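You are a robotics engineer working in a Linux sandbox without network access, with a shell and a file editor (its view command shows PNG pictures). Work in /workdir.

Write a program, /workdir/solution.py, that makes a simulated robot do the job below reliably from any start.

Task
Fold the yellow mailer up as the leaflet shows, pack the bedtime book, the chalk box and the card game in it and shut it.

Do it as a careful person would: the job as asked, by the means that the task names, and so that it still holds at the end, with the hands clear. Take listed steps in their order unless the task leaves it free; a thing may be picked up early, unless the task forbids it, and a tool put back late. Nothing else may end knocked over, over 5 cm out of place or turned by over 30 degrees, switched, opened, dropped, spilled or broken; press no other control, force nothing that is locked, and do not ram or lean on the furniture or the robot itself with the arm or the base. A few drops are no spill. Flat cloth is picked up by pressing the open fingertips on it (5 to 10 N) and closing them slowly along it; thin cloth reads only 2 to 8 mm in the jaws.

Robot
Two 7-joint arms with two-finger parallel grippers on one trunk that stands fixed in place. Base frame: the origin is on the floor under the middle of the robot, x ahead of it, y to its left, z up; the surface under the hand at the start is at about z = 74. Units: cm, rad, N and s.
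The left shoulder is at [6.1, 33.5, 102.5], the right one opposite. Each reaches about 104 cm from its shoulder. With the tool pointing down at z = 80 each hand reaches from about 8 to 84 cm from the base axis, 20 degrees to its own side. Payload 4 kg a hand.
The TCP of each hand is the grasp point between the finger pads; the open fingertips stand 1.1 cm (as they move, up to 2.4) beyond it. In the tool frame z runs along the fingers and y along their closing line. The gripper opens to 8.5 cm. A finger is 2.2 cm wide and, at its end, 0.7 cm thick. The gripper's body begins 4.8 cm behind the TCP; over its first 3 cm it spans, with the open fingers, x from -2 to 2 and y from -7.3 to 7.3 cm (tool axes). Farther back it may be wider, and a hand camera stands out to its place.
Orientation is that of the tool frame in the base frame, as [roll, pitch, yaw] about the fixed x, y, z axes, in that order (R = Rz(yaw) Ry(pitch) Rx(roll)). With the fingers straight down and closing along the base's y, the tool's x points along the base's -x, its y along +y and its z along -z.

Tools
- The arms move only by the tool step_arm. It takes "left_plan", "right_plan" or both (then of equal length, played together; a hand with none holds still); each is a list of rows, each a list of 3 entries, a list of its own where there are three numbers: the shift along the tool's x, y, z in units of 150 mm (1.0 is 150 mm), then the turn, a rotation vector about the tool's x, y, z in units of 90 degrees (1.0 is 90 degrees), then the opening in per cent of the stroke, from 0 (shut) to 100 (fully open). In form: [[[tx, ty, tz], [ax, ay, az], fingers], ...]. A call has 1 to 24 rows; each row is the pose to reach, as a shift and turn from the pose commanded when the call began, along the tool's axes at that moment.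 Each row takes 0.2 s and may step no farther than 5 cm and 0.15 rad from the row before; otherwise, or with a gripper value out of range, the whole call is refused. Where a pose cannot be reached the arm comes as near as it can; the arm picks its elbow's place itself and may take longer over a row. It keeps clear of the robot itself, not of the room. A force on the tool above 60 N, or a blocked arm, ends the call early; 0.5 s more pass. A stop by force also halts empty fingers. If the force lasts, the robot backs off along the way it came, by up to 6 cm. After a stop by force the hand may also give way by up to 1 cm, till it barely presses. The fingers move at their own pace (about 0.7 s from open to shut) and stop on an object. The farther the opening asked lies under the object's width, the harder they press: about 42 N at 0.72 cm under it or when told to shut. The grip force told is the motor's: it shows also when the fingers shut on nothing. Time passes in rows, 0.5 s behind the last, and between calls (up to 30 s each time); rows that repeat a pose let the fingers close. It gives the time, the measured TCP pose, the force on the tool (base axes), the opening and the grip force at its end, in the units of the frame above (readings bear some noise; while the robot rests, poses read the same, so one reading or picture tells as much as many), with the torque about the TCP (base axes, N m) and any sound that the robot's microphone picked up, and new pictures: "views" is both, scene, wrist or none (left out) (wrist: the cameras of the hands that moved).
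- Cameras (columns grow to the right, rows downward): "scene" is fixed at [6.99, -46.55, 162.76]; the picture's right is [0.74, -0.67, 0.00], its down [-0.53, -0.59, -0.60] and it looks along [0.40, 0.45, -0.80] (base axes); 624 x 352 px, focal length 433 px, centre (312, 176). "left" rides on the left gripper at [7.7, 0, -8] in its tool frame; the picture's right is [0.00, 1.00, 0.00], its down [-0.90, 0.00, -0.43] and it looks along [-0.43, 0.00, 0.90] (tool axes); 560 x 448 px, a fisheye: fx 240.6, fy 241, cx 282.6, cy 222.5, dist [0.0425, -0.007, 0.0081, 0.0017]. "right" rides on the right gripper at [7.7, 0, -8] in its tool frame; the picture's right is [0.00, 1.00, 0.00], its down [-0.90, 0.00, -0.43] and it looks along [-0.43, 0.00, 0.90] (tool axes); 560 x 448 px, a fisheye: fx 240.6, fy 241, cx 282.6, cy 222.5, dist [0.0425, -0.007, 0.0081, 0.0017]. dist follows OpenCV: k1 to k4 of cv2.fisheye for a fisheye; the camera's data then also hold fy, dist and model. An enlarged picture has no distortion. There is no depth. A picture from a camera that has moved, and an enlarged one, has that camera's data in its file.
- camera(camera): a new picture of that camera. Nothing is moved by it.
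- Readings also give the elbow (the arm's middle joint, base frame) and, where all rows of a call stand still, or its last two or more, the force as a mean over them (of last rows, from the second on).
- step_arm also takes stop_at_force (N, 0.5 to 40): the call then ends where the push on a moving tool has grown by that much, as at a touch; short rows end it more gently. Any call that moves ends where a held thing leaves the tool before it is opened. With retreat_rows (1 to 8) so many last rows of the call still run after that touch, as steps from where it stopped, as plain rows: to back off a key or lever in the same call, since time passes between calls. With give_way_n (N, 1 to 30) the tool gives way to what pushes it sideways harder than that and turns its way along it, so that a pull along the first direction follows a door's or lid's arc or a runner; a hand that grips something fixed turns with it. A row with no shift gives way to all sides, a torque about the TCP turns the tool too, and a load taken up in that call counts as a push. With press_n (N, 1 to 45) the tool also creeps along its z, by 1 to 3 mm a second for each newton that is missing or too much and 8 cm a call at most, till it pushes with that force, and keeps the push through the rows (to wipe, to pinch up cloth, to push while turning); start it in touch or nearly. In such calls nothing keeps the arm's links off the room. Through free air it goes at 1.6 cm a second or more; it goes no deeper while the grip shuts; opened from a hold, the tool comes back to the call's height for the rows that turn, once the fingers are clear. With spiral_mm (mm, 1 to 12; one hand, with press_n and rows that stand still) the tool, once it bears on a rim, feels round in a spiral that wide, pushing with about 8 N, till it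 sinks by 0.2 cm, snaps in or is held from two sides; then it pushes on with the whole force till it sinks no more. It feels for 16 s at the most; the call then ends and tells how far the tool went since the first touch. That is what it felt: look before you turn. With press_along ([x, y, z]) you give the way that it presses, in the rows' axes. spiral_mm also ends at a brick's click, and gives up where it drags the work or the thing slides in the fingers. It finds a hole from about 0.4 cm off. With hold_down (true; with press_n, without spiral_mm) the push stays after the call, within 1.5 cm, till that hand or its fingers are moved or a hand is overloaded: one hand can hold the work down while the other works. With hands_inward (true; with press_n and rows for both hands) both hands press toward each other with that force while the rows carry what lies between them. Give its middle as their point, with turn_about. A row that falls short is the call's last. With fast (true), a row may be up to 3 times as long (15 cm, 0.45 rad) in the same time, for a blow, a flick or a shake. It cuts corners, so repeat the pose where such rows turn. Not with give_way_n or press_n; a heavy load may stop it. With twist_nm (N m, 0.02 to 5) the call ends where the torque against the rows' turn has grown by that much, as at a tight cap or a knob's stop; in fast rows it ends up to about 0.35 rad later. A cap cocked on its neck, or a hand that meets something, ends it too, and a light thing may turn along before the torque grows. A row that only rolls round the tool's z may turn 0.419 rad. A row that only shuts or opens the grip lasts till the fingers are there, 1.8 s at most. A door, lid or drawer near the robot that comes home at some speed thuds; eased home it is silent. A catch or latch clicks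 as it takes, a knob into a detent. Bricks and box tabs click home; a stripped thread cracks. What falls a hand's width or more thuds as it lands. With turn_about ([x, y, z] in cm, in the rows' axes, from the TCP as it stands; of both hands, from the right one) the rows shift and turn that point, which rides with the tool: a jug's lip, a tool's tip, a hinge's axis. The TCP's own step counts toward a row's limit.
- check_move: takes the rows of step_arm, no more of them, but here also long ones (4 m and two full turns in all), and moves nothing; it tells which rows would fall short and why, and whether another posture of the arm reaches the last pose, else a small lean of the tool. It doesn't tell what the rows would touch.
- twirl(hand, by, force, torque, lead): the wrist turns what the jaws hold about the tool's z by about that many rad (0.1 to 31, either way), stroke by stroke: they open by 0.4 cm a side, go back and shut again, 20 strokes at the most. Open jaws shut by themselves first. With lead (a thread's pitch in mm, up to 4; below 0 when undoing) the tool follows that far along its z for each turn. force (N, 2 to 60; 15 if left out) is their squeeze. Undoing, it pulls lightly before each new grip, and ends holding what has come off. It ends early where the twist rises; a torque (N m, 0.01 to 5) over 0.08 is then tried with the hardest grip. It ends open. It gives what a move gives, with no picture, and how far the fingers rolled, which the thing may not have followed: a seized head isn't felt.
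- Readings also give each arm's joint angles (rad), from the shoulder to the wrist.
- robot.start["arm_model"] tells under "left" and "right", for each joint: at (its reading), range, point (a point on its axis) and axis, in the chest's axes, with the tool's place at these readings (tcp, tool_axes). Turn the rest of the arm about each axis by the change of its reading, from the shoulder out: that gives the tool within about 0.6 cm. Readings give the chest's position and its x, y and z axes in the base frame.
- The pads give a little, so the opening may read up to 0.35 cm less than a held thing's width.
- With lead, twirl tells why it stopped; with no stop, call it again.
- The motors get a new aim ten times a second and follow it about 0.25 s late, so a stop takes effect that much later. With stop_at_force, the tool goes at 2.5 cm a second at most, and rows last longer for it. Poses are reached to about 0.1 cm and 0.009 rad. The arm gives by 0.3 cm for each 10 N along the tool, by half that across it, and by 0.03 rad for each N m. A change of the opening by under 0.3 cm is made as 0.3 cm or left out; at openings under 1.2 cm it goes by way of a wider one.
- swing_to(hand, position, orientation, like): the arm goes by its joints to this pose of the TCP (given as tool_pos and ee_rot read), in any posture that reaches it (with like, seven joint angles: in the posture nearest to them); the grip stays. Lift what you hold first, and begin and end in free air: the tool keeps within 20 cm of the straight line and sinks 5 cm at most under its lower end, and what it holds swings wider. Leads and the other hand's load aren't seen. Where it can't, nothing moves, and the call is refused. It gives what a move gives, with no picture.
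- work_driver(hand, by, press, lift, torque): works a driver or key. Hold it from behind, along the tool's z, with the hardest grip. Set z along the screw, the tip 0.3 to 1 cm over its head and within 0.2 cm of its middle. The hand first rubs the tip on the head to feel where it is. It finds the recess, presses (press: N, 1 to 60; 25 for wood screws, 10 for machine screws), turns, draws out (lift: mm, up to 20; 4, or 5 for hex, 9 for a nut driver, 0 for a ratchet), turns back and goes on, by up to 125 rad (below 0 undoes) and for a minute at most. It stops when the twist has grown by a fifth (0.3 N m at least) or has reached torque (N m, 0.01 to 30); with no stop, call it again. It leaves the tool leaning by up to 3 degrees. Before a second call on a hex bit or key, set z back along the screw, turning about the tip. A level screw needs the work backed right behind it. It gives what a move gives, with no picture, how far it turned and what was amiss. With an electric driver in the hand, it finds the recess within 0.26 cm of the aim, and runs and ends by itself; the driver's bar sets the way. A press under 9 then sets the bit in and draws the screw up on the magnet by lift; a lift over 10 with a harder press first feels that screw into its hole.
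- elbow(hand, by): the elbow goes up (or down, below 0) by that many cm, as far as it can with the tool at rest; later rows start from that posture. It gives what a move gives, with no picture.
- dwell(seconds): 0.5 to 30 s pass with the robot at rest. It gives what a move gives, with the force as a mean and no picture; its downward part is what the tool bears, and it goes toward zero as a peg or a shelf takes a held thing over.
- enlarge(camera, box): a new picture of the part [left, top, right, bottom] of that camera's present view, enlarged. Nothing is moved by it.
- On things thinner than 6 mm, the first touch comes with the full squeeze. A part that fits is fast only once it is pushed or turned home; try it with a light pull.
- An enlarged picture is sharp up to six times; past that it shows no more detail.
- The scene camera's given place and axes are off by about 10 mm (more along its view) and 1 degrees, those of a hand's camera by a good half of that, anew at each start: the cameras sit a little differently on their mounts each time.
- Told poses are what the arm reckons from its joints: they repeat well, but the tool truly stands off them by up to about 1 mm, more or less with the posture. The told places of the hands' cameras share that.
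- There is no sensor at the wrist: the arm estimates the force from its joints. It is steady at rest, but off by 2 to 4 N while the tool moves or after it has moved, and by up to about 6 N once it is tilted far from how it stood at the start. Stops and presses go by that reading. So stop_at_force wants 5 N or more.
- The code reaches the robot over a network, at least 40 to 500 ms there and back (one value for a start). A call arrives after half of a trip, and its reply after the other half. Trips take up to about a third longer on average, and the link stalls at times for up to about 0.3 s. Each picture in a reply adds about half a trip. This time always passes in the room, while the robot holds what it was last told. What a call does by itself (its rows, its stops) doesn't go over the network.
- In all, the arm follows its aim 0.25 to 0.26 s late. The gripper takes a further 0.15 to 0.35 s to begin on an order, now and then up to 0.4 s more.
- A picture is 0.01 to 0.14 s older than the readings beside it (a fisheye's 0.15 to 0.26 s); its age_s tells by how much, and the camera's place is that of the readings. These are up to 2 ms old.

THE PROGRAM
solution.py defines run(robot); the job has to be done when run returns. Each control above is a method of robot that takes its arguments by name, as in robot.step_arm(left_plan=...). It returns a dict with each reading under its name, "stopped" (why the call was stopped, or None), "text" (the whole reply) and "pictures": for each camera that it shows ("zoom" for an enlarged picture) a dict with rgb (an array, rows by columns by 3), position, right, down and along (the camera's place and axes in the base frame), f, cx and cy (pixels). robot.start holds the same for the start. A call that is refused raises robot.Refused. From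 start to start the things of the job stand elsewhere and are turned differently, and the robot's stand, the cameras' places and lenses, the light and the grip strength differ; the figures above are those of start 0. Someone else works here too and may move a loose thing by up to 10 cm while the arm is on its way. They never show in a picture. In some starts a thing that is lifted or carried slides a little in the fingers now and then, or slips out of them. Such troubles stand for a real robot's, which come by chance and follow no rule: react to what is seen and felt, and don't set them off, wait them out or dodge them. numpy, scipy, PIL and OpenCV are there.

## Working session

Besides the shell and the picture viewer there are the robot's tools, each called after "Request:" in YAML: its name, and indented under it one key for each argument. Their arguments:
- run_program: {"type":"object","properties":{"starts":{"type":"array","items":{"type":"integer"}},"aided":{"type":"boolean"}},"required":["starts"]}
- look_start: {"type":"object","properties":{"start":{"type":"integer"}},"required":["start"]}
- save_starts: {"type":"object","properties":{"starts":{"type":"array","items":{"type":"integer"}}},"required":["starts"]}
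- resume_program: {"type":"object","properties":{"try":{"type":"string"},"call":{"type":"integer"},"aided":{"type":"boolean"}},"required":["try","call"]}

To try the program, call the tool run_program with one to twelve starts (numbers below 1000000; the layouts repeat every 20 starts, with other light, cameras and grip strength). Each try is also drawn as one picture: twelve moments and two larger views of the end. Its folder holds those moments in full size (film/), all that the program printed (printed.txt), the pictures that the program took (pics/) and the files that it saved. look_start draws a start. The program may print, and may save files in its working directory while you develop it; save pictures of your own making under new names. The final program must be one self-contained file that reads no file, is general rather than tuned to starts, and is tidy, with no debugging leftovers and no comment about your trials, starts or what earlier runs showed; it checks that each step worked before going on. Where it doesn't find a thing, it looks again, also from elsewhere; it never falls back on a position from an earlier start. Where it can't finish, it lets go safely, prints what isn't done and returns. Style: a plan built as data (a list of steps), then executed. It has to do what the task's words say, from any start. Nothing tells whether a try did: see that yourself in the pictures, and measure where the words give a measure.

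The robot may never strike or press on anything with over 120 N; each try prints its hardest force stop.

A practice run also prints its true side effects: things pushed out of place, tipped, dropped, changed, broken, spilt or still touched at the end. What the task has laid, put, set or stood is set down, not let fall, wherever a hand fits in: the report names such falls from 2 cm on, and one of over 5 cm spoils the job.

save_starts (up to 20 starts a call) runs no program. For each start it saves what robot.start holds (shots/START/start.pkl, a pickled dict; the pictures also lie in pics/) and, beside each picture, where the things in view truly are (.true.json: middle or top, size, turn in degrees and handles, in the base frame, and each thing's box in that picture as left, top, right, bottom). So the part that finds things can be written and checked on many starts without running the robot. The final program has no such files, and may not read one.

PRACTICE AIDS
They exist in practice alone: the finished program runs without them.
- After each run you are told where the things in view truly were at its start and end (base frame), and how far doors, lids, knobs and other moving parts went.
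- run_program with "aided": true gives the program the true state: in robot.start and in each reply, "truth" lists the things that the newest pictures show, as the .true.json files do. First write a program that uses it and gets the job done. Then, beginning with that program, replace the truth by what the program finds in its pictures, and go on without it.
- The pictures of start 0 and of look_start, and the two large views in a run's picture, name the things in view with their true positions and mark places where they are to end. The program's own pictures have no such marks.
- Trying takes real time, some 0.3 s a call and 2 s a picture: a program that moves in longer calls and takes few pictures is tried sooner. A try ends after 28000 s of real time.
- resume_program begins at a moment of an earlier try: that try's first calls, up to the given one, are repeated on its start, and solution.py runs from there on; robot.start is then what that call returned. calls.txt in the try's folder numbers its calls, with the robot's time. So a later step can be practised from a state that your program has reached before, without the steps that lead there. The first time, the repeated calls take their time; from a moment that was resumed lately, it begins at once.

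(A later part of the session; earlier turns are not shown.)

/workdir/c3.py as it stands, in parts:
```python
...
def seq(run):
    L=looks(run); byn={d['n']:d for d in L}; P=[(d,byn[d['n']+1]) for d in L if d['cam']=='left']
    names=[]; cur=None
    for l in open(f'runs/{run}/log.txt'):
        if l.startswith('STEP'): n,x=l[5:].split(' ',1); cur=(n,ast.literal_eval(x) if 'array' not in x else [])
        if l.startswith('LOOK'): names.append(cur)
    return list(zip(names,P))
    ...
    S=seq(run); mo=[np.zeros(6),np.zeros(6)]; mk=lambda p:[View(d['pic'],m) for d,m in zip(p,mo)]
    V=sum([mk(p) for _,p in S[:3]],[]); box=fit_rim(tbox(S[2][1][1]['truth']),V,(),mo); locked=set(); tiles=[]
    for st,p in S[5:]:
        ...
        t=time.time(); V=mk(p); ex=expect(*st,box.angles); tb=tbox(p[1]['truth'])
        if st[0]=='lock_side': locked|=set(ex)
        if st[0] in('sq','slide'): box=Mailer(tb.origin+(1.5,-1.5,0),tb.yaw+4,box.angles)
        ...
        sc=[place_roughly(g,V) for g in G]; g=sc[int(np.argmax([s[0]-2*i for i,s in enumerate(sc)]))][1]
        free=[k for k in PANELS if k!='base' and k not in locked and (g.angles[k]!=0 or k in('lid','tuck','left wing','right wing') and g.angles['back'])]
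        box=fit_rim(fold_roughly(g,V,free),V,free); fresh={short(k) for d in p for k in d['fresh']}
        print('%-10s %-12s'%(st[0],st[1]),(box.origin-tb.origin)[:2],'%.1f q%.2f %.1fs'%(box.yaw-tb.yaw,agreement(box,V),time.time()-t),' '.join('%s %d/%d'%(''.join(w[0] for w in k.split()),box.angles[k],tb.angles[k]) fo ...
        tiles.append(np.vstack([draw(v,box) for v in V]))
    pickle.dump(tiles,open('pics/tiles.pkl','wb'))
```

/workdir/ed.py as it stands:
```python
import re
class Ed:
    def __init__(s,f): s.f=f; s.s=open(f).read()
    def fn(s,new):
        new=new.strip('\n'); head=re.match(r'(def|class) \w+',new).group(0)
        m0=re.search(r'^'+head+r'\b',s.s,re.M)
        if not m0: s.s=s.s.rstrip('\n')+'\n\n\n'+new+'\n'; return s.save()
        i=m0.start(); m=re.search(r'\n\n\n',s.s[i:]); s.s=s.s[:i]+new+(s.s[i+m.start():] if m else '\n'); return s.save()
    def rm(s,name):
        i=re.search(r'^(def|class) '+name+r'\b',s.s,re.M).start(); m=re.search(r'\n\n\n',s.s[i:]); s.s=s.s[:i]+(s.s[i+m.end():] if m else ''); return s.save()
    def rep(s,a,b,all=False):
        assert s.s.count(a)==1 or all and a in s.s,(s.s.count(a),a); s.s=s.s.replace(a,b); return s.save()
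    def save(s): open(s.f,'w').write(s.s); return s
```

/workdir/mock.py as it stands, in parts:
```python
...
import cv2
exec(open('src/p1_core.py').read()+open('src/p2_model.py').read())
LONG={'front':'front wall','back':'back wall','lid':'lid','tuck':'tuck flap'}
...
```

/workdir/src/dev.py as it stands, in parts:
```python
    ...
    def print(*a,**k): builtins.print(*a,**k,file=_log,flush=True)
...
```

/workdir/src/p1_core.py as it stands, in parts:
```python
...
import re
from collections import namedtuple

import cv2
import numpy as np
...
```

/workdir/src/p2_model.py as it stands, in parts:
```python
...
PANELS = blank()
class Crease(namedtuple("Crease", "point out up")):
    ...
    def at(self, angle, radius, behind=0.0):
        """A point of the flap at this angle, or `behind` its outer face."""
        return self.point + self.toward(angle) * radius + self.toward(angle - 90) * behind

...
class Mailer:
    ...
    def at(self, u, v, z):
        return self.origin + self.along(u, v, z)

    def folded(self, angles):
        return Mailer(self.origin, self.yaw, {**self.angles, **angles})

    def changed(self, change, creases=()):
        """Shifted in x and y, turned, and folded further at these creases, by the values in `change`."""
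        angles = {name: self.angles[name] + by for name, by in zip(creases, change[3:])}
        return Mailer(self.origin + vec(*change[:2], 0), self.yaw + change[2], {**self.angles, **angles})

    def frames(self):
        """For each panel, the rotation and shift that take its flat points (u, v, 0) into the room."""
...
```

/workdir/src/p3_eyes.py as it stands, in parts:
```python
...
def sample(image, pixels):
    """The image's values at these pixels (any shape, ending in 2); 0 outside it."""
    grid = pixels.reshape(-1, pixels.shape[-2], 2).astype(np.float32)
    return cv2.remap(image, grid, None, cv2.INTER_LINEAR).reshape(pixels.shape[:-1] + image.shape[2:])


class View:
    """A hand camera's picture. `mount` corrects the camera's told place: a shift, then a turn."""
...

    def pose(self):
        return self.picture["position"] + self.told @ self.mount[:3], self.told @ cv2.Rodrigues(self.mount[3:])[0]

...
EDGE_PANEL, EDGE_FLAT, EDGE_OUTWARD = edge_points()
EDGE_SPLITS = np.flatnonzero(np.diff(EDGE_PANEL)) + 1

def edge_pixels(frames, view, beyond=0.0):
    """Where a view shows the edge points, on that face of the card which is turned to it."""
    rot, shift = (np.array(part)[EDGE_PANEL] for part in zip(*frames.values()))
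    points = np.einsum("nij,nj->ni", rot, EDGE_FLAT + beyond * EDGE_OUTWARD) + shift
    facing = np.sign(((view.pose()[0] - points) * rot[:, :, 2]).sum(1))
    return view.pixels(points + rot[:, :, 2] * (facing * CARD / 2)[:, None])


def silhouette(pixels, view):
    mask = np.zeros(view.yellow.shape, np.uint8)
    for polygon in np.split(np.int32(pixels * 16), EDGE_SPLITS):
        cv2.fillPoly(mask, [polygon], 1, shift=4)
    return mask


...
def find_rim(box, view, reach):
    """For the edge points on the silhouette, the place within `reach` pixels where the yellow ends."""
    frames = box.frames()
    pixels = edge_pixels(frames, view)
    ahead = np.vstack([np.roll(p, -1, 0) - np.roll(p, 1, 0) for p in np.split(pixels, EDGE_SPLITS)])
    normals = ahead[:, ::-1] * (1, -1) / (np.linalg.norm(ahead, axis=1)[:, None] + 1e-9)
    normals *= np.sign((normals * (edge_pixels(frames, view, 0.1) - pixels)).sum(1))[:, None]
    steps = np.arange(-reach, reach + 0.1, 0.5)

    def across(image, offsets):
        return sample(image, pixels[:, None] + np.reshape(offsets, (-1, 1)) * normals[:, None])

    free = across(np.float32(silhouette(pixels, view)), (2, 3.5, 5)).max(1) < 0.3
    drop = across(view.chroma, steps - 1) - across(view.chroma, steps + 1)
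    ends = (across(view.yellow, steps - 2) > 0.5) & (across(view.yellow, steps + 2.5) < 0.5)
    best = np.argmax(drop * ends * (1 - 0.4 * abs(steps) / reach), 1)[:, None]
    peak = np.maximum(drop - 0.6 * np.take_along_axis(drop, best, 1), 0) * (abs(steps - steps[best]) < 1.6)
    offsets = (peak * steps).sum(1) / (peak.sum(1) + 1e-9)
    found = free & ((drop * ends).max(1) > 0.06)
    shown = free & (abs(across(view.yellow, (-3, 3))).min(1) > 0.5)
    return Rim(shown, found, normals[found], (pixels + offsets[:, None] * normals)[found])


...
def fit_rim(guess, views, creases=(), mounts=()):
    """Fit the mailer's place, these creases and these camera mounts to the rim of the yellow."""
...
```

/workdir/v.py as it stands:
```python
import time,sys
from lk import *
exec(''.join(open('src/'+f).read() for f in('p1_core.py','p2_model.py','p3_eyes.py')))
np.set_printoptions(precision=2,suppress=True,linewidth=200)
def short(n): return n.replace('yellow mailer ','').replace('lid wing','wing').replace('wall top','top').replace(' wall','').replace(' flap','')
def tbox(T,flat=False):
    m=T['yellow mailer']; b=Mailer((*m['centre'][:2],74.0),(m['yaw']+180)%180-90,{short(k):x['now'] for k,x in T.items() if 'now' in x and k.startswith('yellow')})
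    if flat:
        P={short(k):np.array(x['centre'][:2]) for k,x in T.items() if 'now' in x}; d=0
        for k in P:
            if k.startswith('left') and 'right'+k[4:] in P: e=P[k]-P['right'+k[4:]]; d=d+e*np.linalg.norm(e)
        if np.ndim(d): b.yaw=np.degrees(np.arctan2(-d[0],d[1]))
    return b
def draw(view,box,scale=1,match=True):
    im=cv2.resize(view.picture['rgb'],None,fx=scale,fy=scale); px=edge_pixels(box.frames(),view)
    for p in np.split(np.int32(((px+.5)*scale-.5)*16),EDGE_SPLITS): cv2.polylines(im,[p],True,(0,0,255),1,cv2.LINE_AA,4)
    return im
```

View /workdir/pics/m.png

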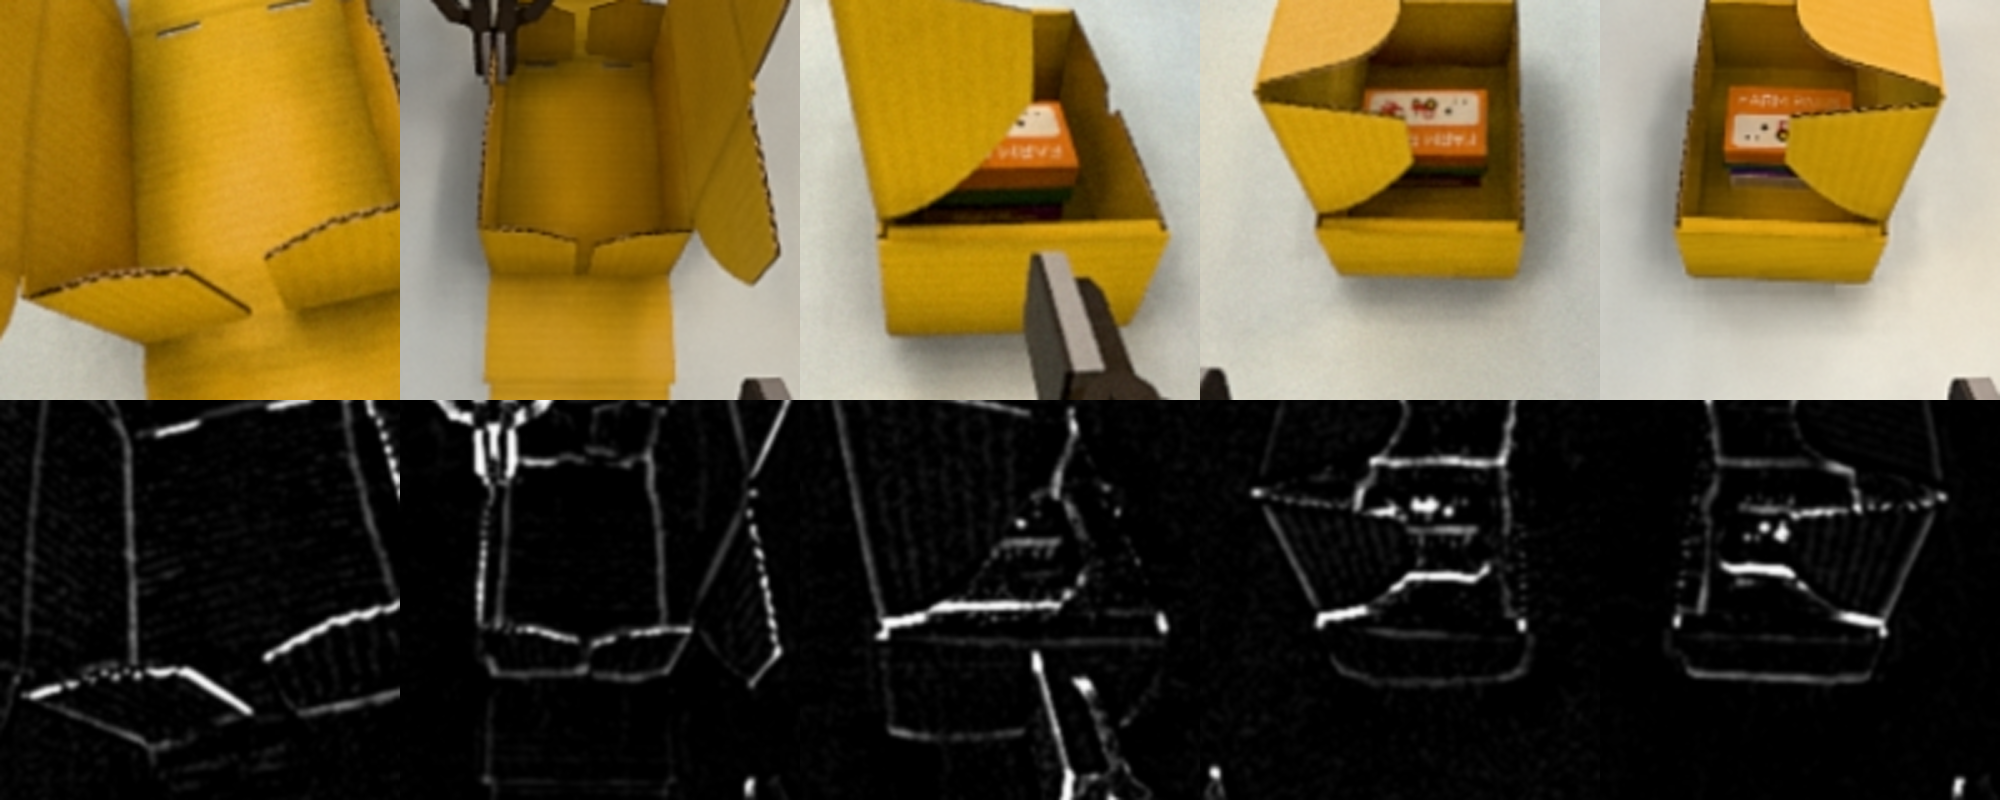

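```bash
cd /workdir && python3 - <<'E'
from ed import Ed
e=Ed('src/p3_eyes.py')
e.rep('''    ahead = np.vstack([np.roll(p, -1, 0) - np.roll(p, 1, 0) for p in np.split(pixels, EDGE_SPLITS)])
    normals = ahead[:, ::-1] * (1, -1) / (np.linalg.norm(ahead, axis=1)[:, None] + 1e-9)
''','''    normals = edge_normals(pixels)
''')
e.rep('''def silhouette(''','''def edge_normals(pixels):
    ahead = np.vstack([np.roll(p, -1, 0) - np.roll(p, 1, 0) for p in np.split(pixels, EDGE_SPLITS)])
    return ahead[:, ::-1] * (1, -1) / (np.linalg.norm(ahead, axis=1)[:, None] + 1e-9)


def silhouette(''')
e.rep('''    def pose(self):''','''    @cached_property
    def edges(self):
        """For each pixel, the direction of the edge there (at twice its angle) times its clearness, 0 to 1."""
        shade = np.log(self.rgb[..., 1] + 0.05)
        x, y = cv2.Scharr(shade, -1, 1, 0, scale=1 / 32), cv2.Scharr(shade, -1, 0, 1, scale=1 / 32)
        tensor = cv2.GaussianBlur(np.dstack([x * x - y * y, 2 * x * y, x * x + y * y]), (0, 0), 0.8)
        return tensor[..., :2] / (tensor[..., 2:] + EPS ** 2)

    def edge_match(self, pixels, normals):
        """How clearly an edge with each of these normals runs through each of these pixels."""
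        x, y = normals[..., 0], normals[..., 1]
        return (sample(self.edges, pixels) * np.stack([x * x - y * y, 2 * x * y], -1)).sum(-1)

    def pose(self):''')
e.fn('''
def flap_angle(box, view, name):
    """The fold of a flap that shows only against other card, from its edges."""
    panel = PANELS[name]
    free = (EDGE_PANEL == list(PANELS).index(name)) & ((EDGE_FLAT[:, :2] - panel.hinge) @ panel.out > 1.5)

    def match(angle):
        pixels = edge_pixels(box.folded({name: angle}).frames(), view)
        return np.maximum(view.edge_match(pixels[free], edge_normals(pixels)[free]), 0).mean()

    return max(range(-40, 125), key=match), match
''')
Ed('src/p1_core.py').rep('from collections import namedtuple\n','from collections import namedtuple\nfrom functools import cached_property\n')
e=Ed('c3.py')
e.rep("locked=set(); tiles=[]","locked=set(); tiles=[]; nom=dict(box.angles)")
e.rep("        G=[","        box=box.folded(nom); nom.update(ex)\n        G=[")
e.rep("and (g.angles[k]!=0","and not(('ear' in k or 'wing' in k) and g.angles[k]>70) and (g.angles[k]!=0")
e.rep("        tiles.append(","""        for k in PANELS:
            if ('ear' in k or 'wing' in k) and nom[k]>70 and k not in locked and (k in ex or st[0] in('free_tuck','stand_back','let_go')):
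                o=[]
                for eps in(.02,.04,.08):
                    sys.modules['v'].EPS=eps; w=mk(p)[int('right' in k)]; a,m=flap_angle(box,w,k); o.append('%d (%.2f/%.2f)'%(a,m(a),max(m(x) for x in range(-40,125,2) if abs(x-a)>12)))
                print('      ',k,tb.angles[k],o)
        tiles.append(""")
E
python3 c3.py 033_start3; python3 c3.py 037_start7 033_start17 | grep -A1 fold_ear | grep '^   '
```

```text
sq         []           [-0.08 -0.06] 0.1 q0.98 0.2s 
sq         []           [-0.06 -0.03] 0.1 q0.98 0.2s 
raise_front []           [-0.16 -0.18] -0.0 q0.94 0.5s 
raise_back []           [-0.13 -0.05] 0.1 q0.86 0.6s lbe -21/-15
let_up     [1]          [-0.02  0.01] 0.2 q0.91 0.5s l 2/0 rfe -13/-33
fold_ear   [1, 'back']  [-0.03  0.05] 0.2 q0.83 0.6s b 72/75 rfe -30/-33
       left back ear 84.3 ['89 (0.62/0.41)', '89 (0.50/0.35)', '89 (0.32/0.25)']
fold_ear   [1, 'front'] [-0.04 -0.11] 0.2 q0.86 0.6s 
       left front ear 89.2 ['89 (0.60/0.40)', '90 (0.48/0.26)', '92 (0.32/0.14)']
let_go     [-1]         [0.61 0.13] -1.6 q0.82 0.5s f 84/90 lw 7/0 rfe -29/-33
       left front ear 89.2 ['-8 (0.56/0.51)', '-8 (0.48/0.47)', '30 (0.41/0.37)']
       left back ear 84.3 ['108 (0.60/0.48)', '108 (0.50/0.41)', '108 (0.34/0.31)']
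fold_ear   [-1, 'back'] [0.14 0.18] -0.6 q0.89 0.6s 
       right back ear 86.1 ['88 (0.55/0.45)', '88 (0.43/0.34)', '85 (0.28/0.24)']
fold_ear   [-1, 'front'] [0.13 0.14] -0.6 q0.88 0.6s rw -3/0
       right front ear 89.5 ['90 (0.40/0.20)', '90 (0.33/0.11)', '90 (0.26/0.04)']
stand_back [-1]         [ 0.06 -0.03] -0.4 q0.91 0.5s l 4/1 lw 3/0
       left front ear 89.2 ['-1 (0.66/0.48)', '-1 (0.59/0.44)', '-1 (0.43/0.37)']
       left back ear 84.2 ['116 (0.56/0.42)', '116 (0.46/0.36)', '116 (0.34/0.28)']
       right front ear 89.4 ['87 (0.66/0.38)', '87 (0.53/0.25)', '88 (0.36/0.10)']
       right back ear 86.0 ['92 (0.54/0.49)', '88 (0.44/0.30)', '87 (0.32/0.17)']
lock_side  [-1]         [0.05 0.05] 0.0 q0.88 0.5s 
let_go     [1]          [-0.05 -0.1 ] 0.0 q0.92 0.4s l -1/1 rw -14/-10
       left front ear 89.1 ['89 (0.67/0.51)', '89 (0.55/0.29)', '89 (0.34/0.11)']
       left back ear 84.1 ['84 (0.79/0.44)', '84 (0.67/0.26)', '84 (0.45/0.13)']
lock_side  [1]          [-0.1  -0.13] -0.0 q0.90 0.5s 
let_go     [-1]         [-0.15 -0.04] -0.0 q0.97 0.3s 
pack       [0]          [-0.15  0.01] -0.1 q0.94 0.3s rw -13/-10
pack       [1]          [-0.14  0.  ] -0.1 q0.93 0.4s rw -13/-10
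pack       [2]          [-0.14  0.02] -0.0 q0.94 0.4s 
park       [-1]         [-0.15 -0.04] 0.0 q0.97 0.4s 
slide      []           [ 0.1  -0.04] -0.3 q0.90 0.4s 
bend_tuck  []           [ 0.03 -0.12] -0.4 q0.74 0.5s l 0/-2 t 62/69 rw -15/-10
let_go     [1]          [-0.09 -0.14] -0.5 q0.82 0.4s t 72/69
fold_wing  [1]          [-0.05 -0.09] -0.8 q0.72 0.5s 
       left wing 94.5 ['97 (0.78/0.54)', '97 (0.66/0.42)', '98 (0.47/0.30)']
hand_over  []           [-0.09  0.05] -1.1 q0.84 0.4s t 75/71 rw -14/-10
fold_wing  [-1]         [-0.08 -0.02] -0.3 q0.76 0.4s t 125/72
       right wing 94.4 ['95 (0.71/0.42)', '94 (0.64/0.36)', '94 (0.48/0.26)']
let_go     [-1]         [-0.08  0.08] -0.3 q0.88 0.3s t 75/72
       left wing 94.5 ['92 (0.79/0.39)', '91 (0.71/0.36)', '91 (0.58/0.32)']
       right wing 94.4 ['95 (0.75/0.38)', '95 (0.71/0.32)', '95 (0.62/0.26)']
free_tuck  []           [-0.15 -0.05] -0.3 q0.98 0.3s 
       left wing 94.5 ['95 (0.86/0.54)', '95 (0.84/0.45)', '95 (0.76/0.30)']
       right wing 94.4 ['96 (0.78/0.57)', '96 (0.75/0.47)', '96 (0.67/0.32)']
press_lid  []           [-0.22 -0.09] -0.3 q0.98 0.4s 
       left back ear 85.2 ['96 (0.48/0.27)', '96 (0.38/0.20)', '95 (0.24/0.11)']
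       left front ear 88.9 ['89 (0.55/0.22)', '89 (0.50/0.16)', '90 (0.40/0.13)']
       right back ear 85.1 ['91 (0.52/0.35)', '90 (0.38/0.27)', '87 (0.26/0.16)']
       right front ear 88.5 ['86 (0.56/0.16)', '86 (0.44/0.11)', '86 (0.29/0.09)']
       left back ear 85.2 ['86 (0.71/0.54)', '86 (0.59/0.39)', '86 (0.41/0.25)']
       left front ear 89.6 ['89 (0.61/0.33)', '91 (0.53/0.22)', '91 (0.40/0.09)']
       right back ear 85.5 ['89 (0.59/0.51)', '89 (0.50/0.37)', '88 (0.34/0.24)']
       right front ear 91.1 ['91 (0.41/0.22)', '91 (0.33/0.13)', '93 (0.25/0.06)']
```

```bash
cd /workdir && python3 - <<'E'
from ed import Ed
e=Ed('src/p3_eyes.py'); e.rep('EPS ** 2','0.06 ** 2').rep('key=match), match','key=match)')
e=Ed('c3.py'); i=e.s.index('        for k in PANELS:\n'); j=e.s.index('        tiles.append(')
e.s=e.s[:i]+e.s[j:]
e.rep("        if st[0]=='lock_side'","        V=[v for v in V if v.picture['position'][2]>109]\n        if not V: nom.update(ex); continue\n        if st[0]=='lock_side'").rep("print('%-10s","print(len(V),'%-10s")
E
python3 c3.py 033_start3 037_start7 033_start17 | grep -v -E ' (sq|pack) '
```

```text
1 raise_front []           [-0.19 -0.09] -0.2 q0.96 0.3s 
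1 raise_back []           [-0.17 -0.08] -0.0 q0.89 0.4s lbe -11/-15
1 let_up     [1]          [-0.07 -0.03] 0.1 q0.91 0.3s rfe -13/-33
1 let_go     [-1]         [-0.16 -0.08] 0.0 q0.93 0.3s 
1 stand_back [-1]         [-0.22  0.  ] 0.4 q0.93 0.3s 
1 lock_side  [-1]         [-0.21  0.03] 0.4 q0.92 0.3s l -1/1 lw -2/0
1 let_go     [1]          [-0.04 -0.09] 0.1 q0.92 0.2s l -1/1 rw -13/-10
1 lock_side  [1]          [-0.13 -0.16] -0.0 q0.93 0.3s 
2 let_go     [-1]         [-0.15 -0.04] -0.0 q0.96 0.3s 
2 park       [-1]         [-0.15 -0.04] -0.0 q0.97 0.3s 
1 slide      []           [-0.13 -0.05] -0.1 q0.91 0.3s 
1 let_go     [1]          [-0.16 -0.23] -0.6 q0.91 0.3s l -5/-3 rw -14/-10
1 hand_over  []           [-0.23  0.04] -0.3 q0.95 0.2s rw -13/-10
1 let_go     [-1]         [-0.23  0.08] 0.6 q0.96 0.2s 
2 free_tuck  []           [-0.15 -0.05] -0.3 q0.98 0.3s 
2 press_lid  []           [-0.22 -0.09] -0.3 q0.98 0.4s 
1 raise_front []           [-0.18 -0.07] -0.4 q0.96 0.3s 
1 raise_back []           [-0.22 -0.02] -0.2 q0.88 0.4s lbe -15/-21
1 let_up     [1]          [-0.12 -0.21] -0.0 q0.91 0.3s rfe -14/-33
1 let_go     [-1]         [-0.26  0.05] 0.2 q0.92 0.3s l 2/0
1 stand_back [-1]         [-0.24  0.09] 0.2 q0.94 0.3s l 4/1
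1 lock_side  [-1]         [-0.27  0.21] -0.0 q0.94 0.3s l -2/0 lw -3/0
1 let_go     [1]          [-0.07 -0.19] -0.0 q0.95 0.2s l -2/0 rw -12/-10
1 lock_side  [1]          [-0.15 -0.2 ] -0.3 q0.94 0.3s rw -14/-10
2 let_go     [-1]         [-0.23  0.02] -0.3 q0.96 0.3s 
1 raise_front []           [0.11 0.04] -0.1 q0.97 0.3s 
1 raise_back []           [0.02 0.05] -0.3 q0.89 0.4s lbe -13/-20
1 let_up     [1]          [-0.07  0.09] 0.3 q0.92 0.3s rfe -14/-34
1 let_go     [-1]         [0.04 0.09] -0.3 q0.92 0.3s 
1 stand_back [-1]         [-0.04  0.08] 0.2 q0.94 0.3s f 96/90
1 lock_side  [-1]         [-0.07  0.14] 0.0 q0.93 0.3s l -2/0 lw -2/0
1 let_go     [1]          [-0.04  0.12] -0.0 q0.93 0.2s 
1 lock_side  [1]          [-0.16  0.01] -0.0 q0.94 0.3s 
2 let_go     [-1]         [-0.16  0.1 ] 0.2 q0.98 0.3s 
```

```bash
cd /workdir && cat > c4.py <<'E'
from c3 import *
T=[]
for run in('033_start3',):
    S=seq(run); mo=[np.zeros(6),np.zeros(6)]; mk=lambda p:[View(d['pic'],m) for d,m in zip(p,mo)]
    V=sum([mk(p) for _,p in S[:3]],[]); fit_rim(tbox(S[2][1][1]['truth']),V,(),mo)
    for st,p in S[5:]:
        for cam in {"('free_tuck', [])":[0,1],"('press_lid', [])":[0]}.get(str(st),[]):
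            v=mk(p)[cam]; b=tbox(p[1]['truth']).changed((-.07,-.05,0)); c=np.int32(v.pixels(b.at(1,0,8))); x0,y0=max(0,c[0]-75),max(0,c[1]-100)
            T.append(draw(v,b,4)[4*y0:4*y0+720,4*x0:4*x0+600])
cv2.imwrite('pics/m.png',np.hstack(T)[...,::-1])
E
python3 c4.py
```

```text
(no output)
```

View /workdir/pics/m.png

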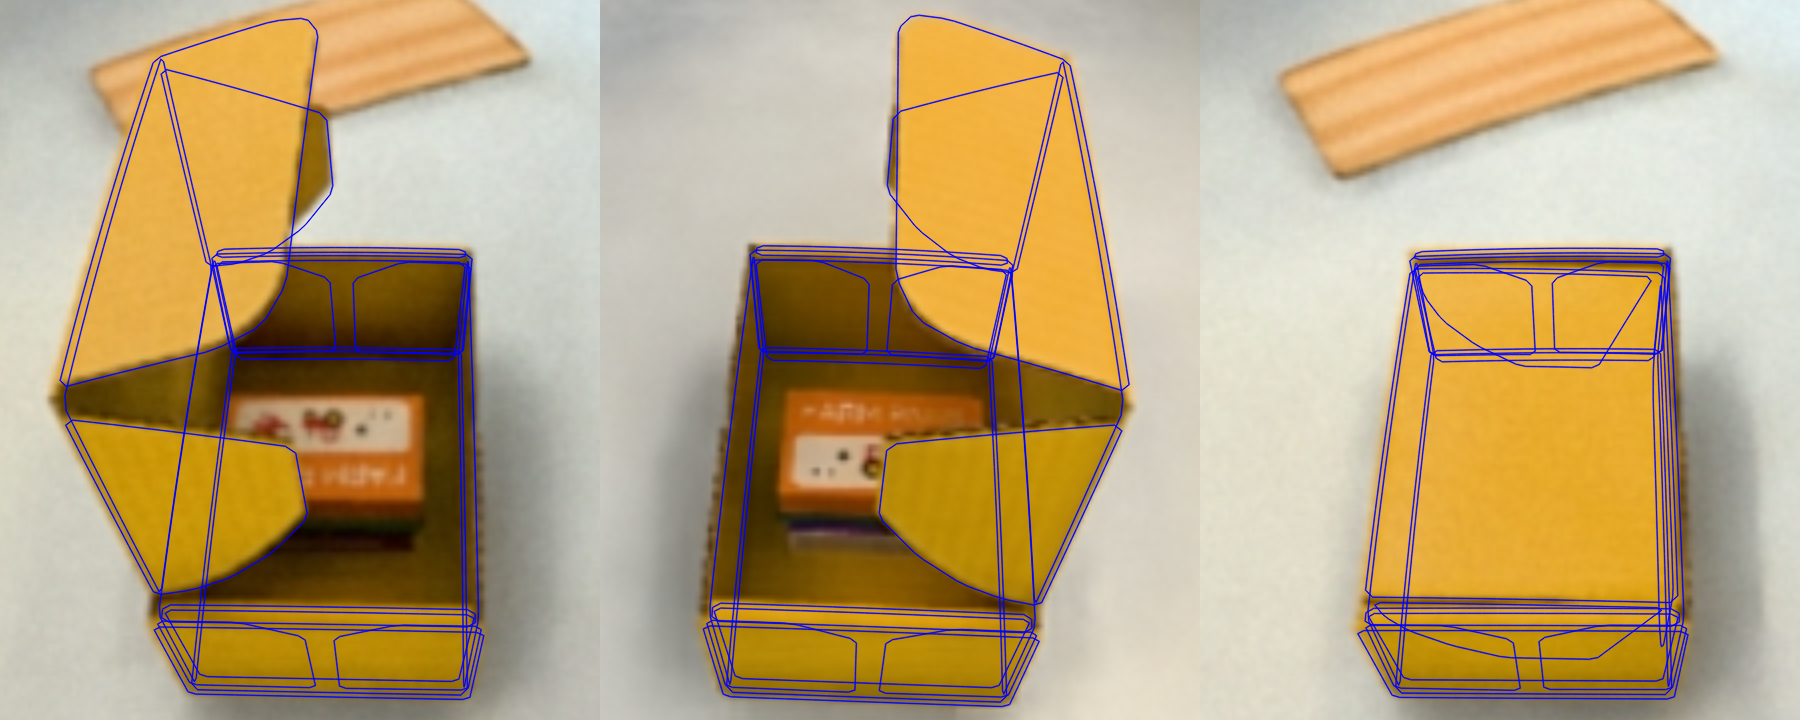

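```bash
cd /workdir && cp src/p3_eyes.py /tmp/p3.bak && st(){ python3 c3.py 033_start3 037_start7 033_start17 | python3 -c "
import sys,re,numpy as np
A=np.array([[float(x) for x in re.search(r'\[ *(\S+) +([-.\d]+) *\] (\S+) q(\S+)',l).groups()] for l in sys.stdin]); print(A.mean(0).round(2),A.std(0).round(2),abs(A).max(0))"; }; st; python3 - <<'E'
from ed import Ed
Ed('src/p3_eyes.py').fn('''
def edge_pixels(frames, view, beyond=0.0):
    rot, shift = (np.array(part)[EDGE_PANEL] for part in zip(*frames.values()))
    return view.pixels(np.einsum("nij,nj->ni", rot, EDGE_FLAT + beyond * EDGE_OUTWARD) + shift)
''')
E
st
```

```text
[-0.13 -0.02  0.    0.94] [0.08 0.1  0.28 0.03] [0.27 0.23 0.6  0.98]
[-0.09 -0.02  0.09  0.94] [0.07 0.09 0.26 0.03] [0.24 0.23 0.6  0.98]
```

```bash
cd /workdir && ls && cat src/p1_core.py
```

```text
bak
build.sh
c1.py
c2.py
c3.py
c4.py
cam.py
e.py
e_fold.py
e_full.py
ed.py
geo.py
lg
lib0.py
lk.py
loc.py
mock.py
mont.py
pics
rect.py
rect2.py
runs
shots
solution.py
src
start0
t1.py
t2.py
tr.py
v.py
"""Fold the yellow mailer as its leaflet shows, pack the three gifts and shut it."""
import re
from collections import namedtuple
from functools import cached_property

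import cv2
import numpy as np
from scipy.optimize import least_squares
from scipy.spatial.transform import Rotation

HANDS = {1: "left", -1: "right"}  # a side is +1 (left) or -1 (right)
LEFT, RIGHT = 1, -1
OPEN = 8.5
UP = np.array([0.0, 0.0, 1.0])


class Failed(Exception):
    """A step did not come out as it should."""


# ---------------------------------------------------------------- geometry

def vec(*values):
    return np.array(values, float)


def unit(v):
    return np.asarray(v, float) / np.linalg.norm(v)


def cos(degrees):
    return np.cos(np.radians(degrees))


def sin(degrees):
    return np.sin(np.radians(degrees))


def turn(axis, degrees):
    return cv2.Rodrigues(unit(axis) * np.radians(degrees))[0]


def tool_axes(wrist, camera):
    """Orientation of a hand whose wrist and camera lie in these directions from its fingers."""
    z = -unit(wrist)
    x = unit(camera - z * (z @ camera))
    return np.column_stack([x, np.cross(z, x), z])


def tip_reach(gap):
    """How far the fingertips stand beyond the TCP: they swing on links as the jaws open."""
    return np.sqrt(5.715 ** 2 - (gap / 2 - 0.55) ** 2) - 3.27


# ---------------------------------------------------------------- arms

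Way = namedtuple("Way", "pos rot gap step")  # a TCP pose, the jaws' gap, cm per row to get there


def tip_way(point, rot, gap, step=4.0, finger=None):
    """Put the fingertips' middle at a point, or the pad of the finger that lies toward `finger`."""
    side = 0.0 if finger is None else np.sign(rot[:, 1] @ finger)
    return Way(point - rot @ vec(0, side * gap / 2, tip_reach(gap)), rot, gap, step)


class Arms:
    """Moves the hands through waypoints and keeps their latest readings."""

    def __init__(self, robot):
        self.robot = robot
        self.last = robot.start
        self.aim = {}
        for side in HANDS:
            self.resync(side, min(self.gap(side), OPEN))

    def read(self, side, name):
        return np.array(self.last[f"{HANDS[side]}_{name}"], float)

    def gap(self, side):
        return float(self.read(side, "finger_gap"))

    def resync(self, side, gap):
        rot = Rotation.from_euler("xyz", self.read(side, "ee_rot")).as_matrix()
        self.aim[side] = Way(self.read(side, "tool_pos"), rot, gap, 4.0)

    def rows(self, side, ways):
        rows, at = [], self.aim[side]
        for way in ways:
            twist = Rotation.from_matrix(at.rot.T @ way.rot).as_rotvec()
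            count = max(1, int(np.ceil(np.linalg.norm(way.pos - at.pos) / way.step - 1e-6)),
                        int(np.ceil(np.linalg.norm(twist) / 0.14)))
            for share in np.arange(1, count + 1) / count:
                rows.append(way._replace(pos=at.pos + share * (way.pos - at.pos),
                                         rot=at.rot @ Rotation.from_rotvec(share * twist).as_matrix()))
            at = way
        return rows

    def play(self, plans, options):
        """One call of step_arm with these rows for each side."""
        call = dict(options)
        for side, rows in plans.items():
            at = self.aim[side]
            call[f"{HANDS[side]}_plan"] = [
                [(at.rot.T @ (row.pos - at.pos) / 15).tolist(),
                 (Rotation.from_matrix(at.rot.T @ row.rot).as_rotvec() / (np.pi / 2)).tolist(),
                 float(np.clip(100 * row.gap / OPEN, 0, 100))] for row in rows]
        self.last = self.robot.step_arm(**call)
        self.aim.update({side: rows[-1] for side, rows in plans.items()})
        short = [side for side, hand in HANDS.items()
                 if self.last["stopped"] or f"{hand} hand out of reach" in self.last["text"]]
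        for side in short:
            self.resync(side, self.aim[side].gap)
        return not short

    def move(self, paths, carrying=False, **options):
        """Play {side: waypoints} together. Returns False if the robot stopped short.

        The robot also stops when a flap that the fingers merely touched leaves them;
        unless something is being carried, the path then goes on from that row."""
        while any(paths.values()):
            paths = {side: self.rows(side, ways) for side, ways in paths.items() if ways}
            done = min(24, max(len(rows) for rows in paths.values()))
            idle = {side: [way] for side, way in self.aim.items() if side not in paths}
            if not self.play({side: (rows + [rows[-1]] * 24)[:done] for side, rows in paths.items()}, options):
                let_go = re.search(r"row (\d+).*left the tool", self.last["stopped"] or "")
                if carrying or not let_go:
                    return False
                if idle:
                    self.play(idle, {})
                done = int(let_go.group(1)) - 1
            paths = {side: rows[done:] for side, rows in paths.items()}
        return True

    def go(self, side, *ways, **options):
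        self.together({side: ways}, **options)

    def together(self, paths, **options):
        if not self.move(paths, **options):
            raise Failed(self.last["stopped"] or "a pose was out of reach")

    def jaws(self, side, gap):
        self.go(side, self.aim[side]._replace(gap=gap))

    def wait(self, seconds):
        self.last = self.robot.dwell(seconds=seconds)

    def shifted(self, side, shift, step=4.0):
        return self.aim[side]._replace(pos=self.aim[side].pos + shift, step=step)
```

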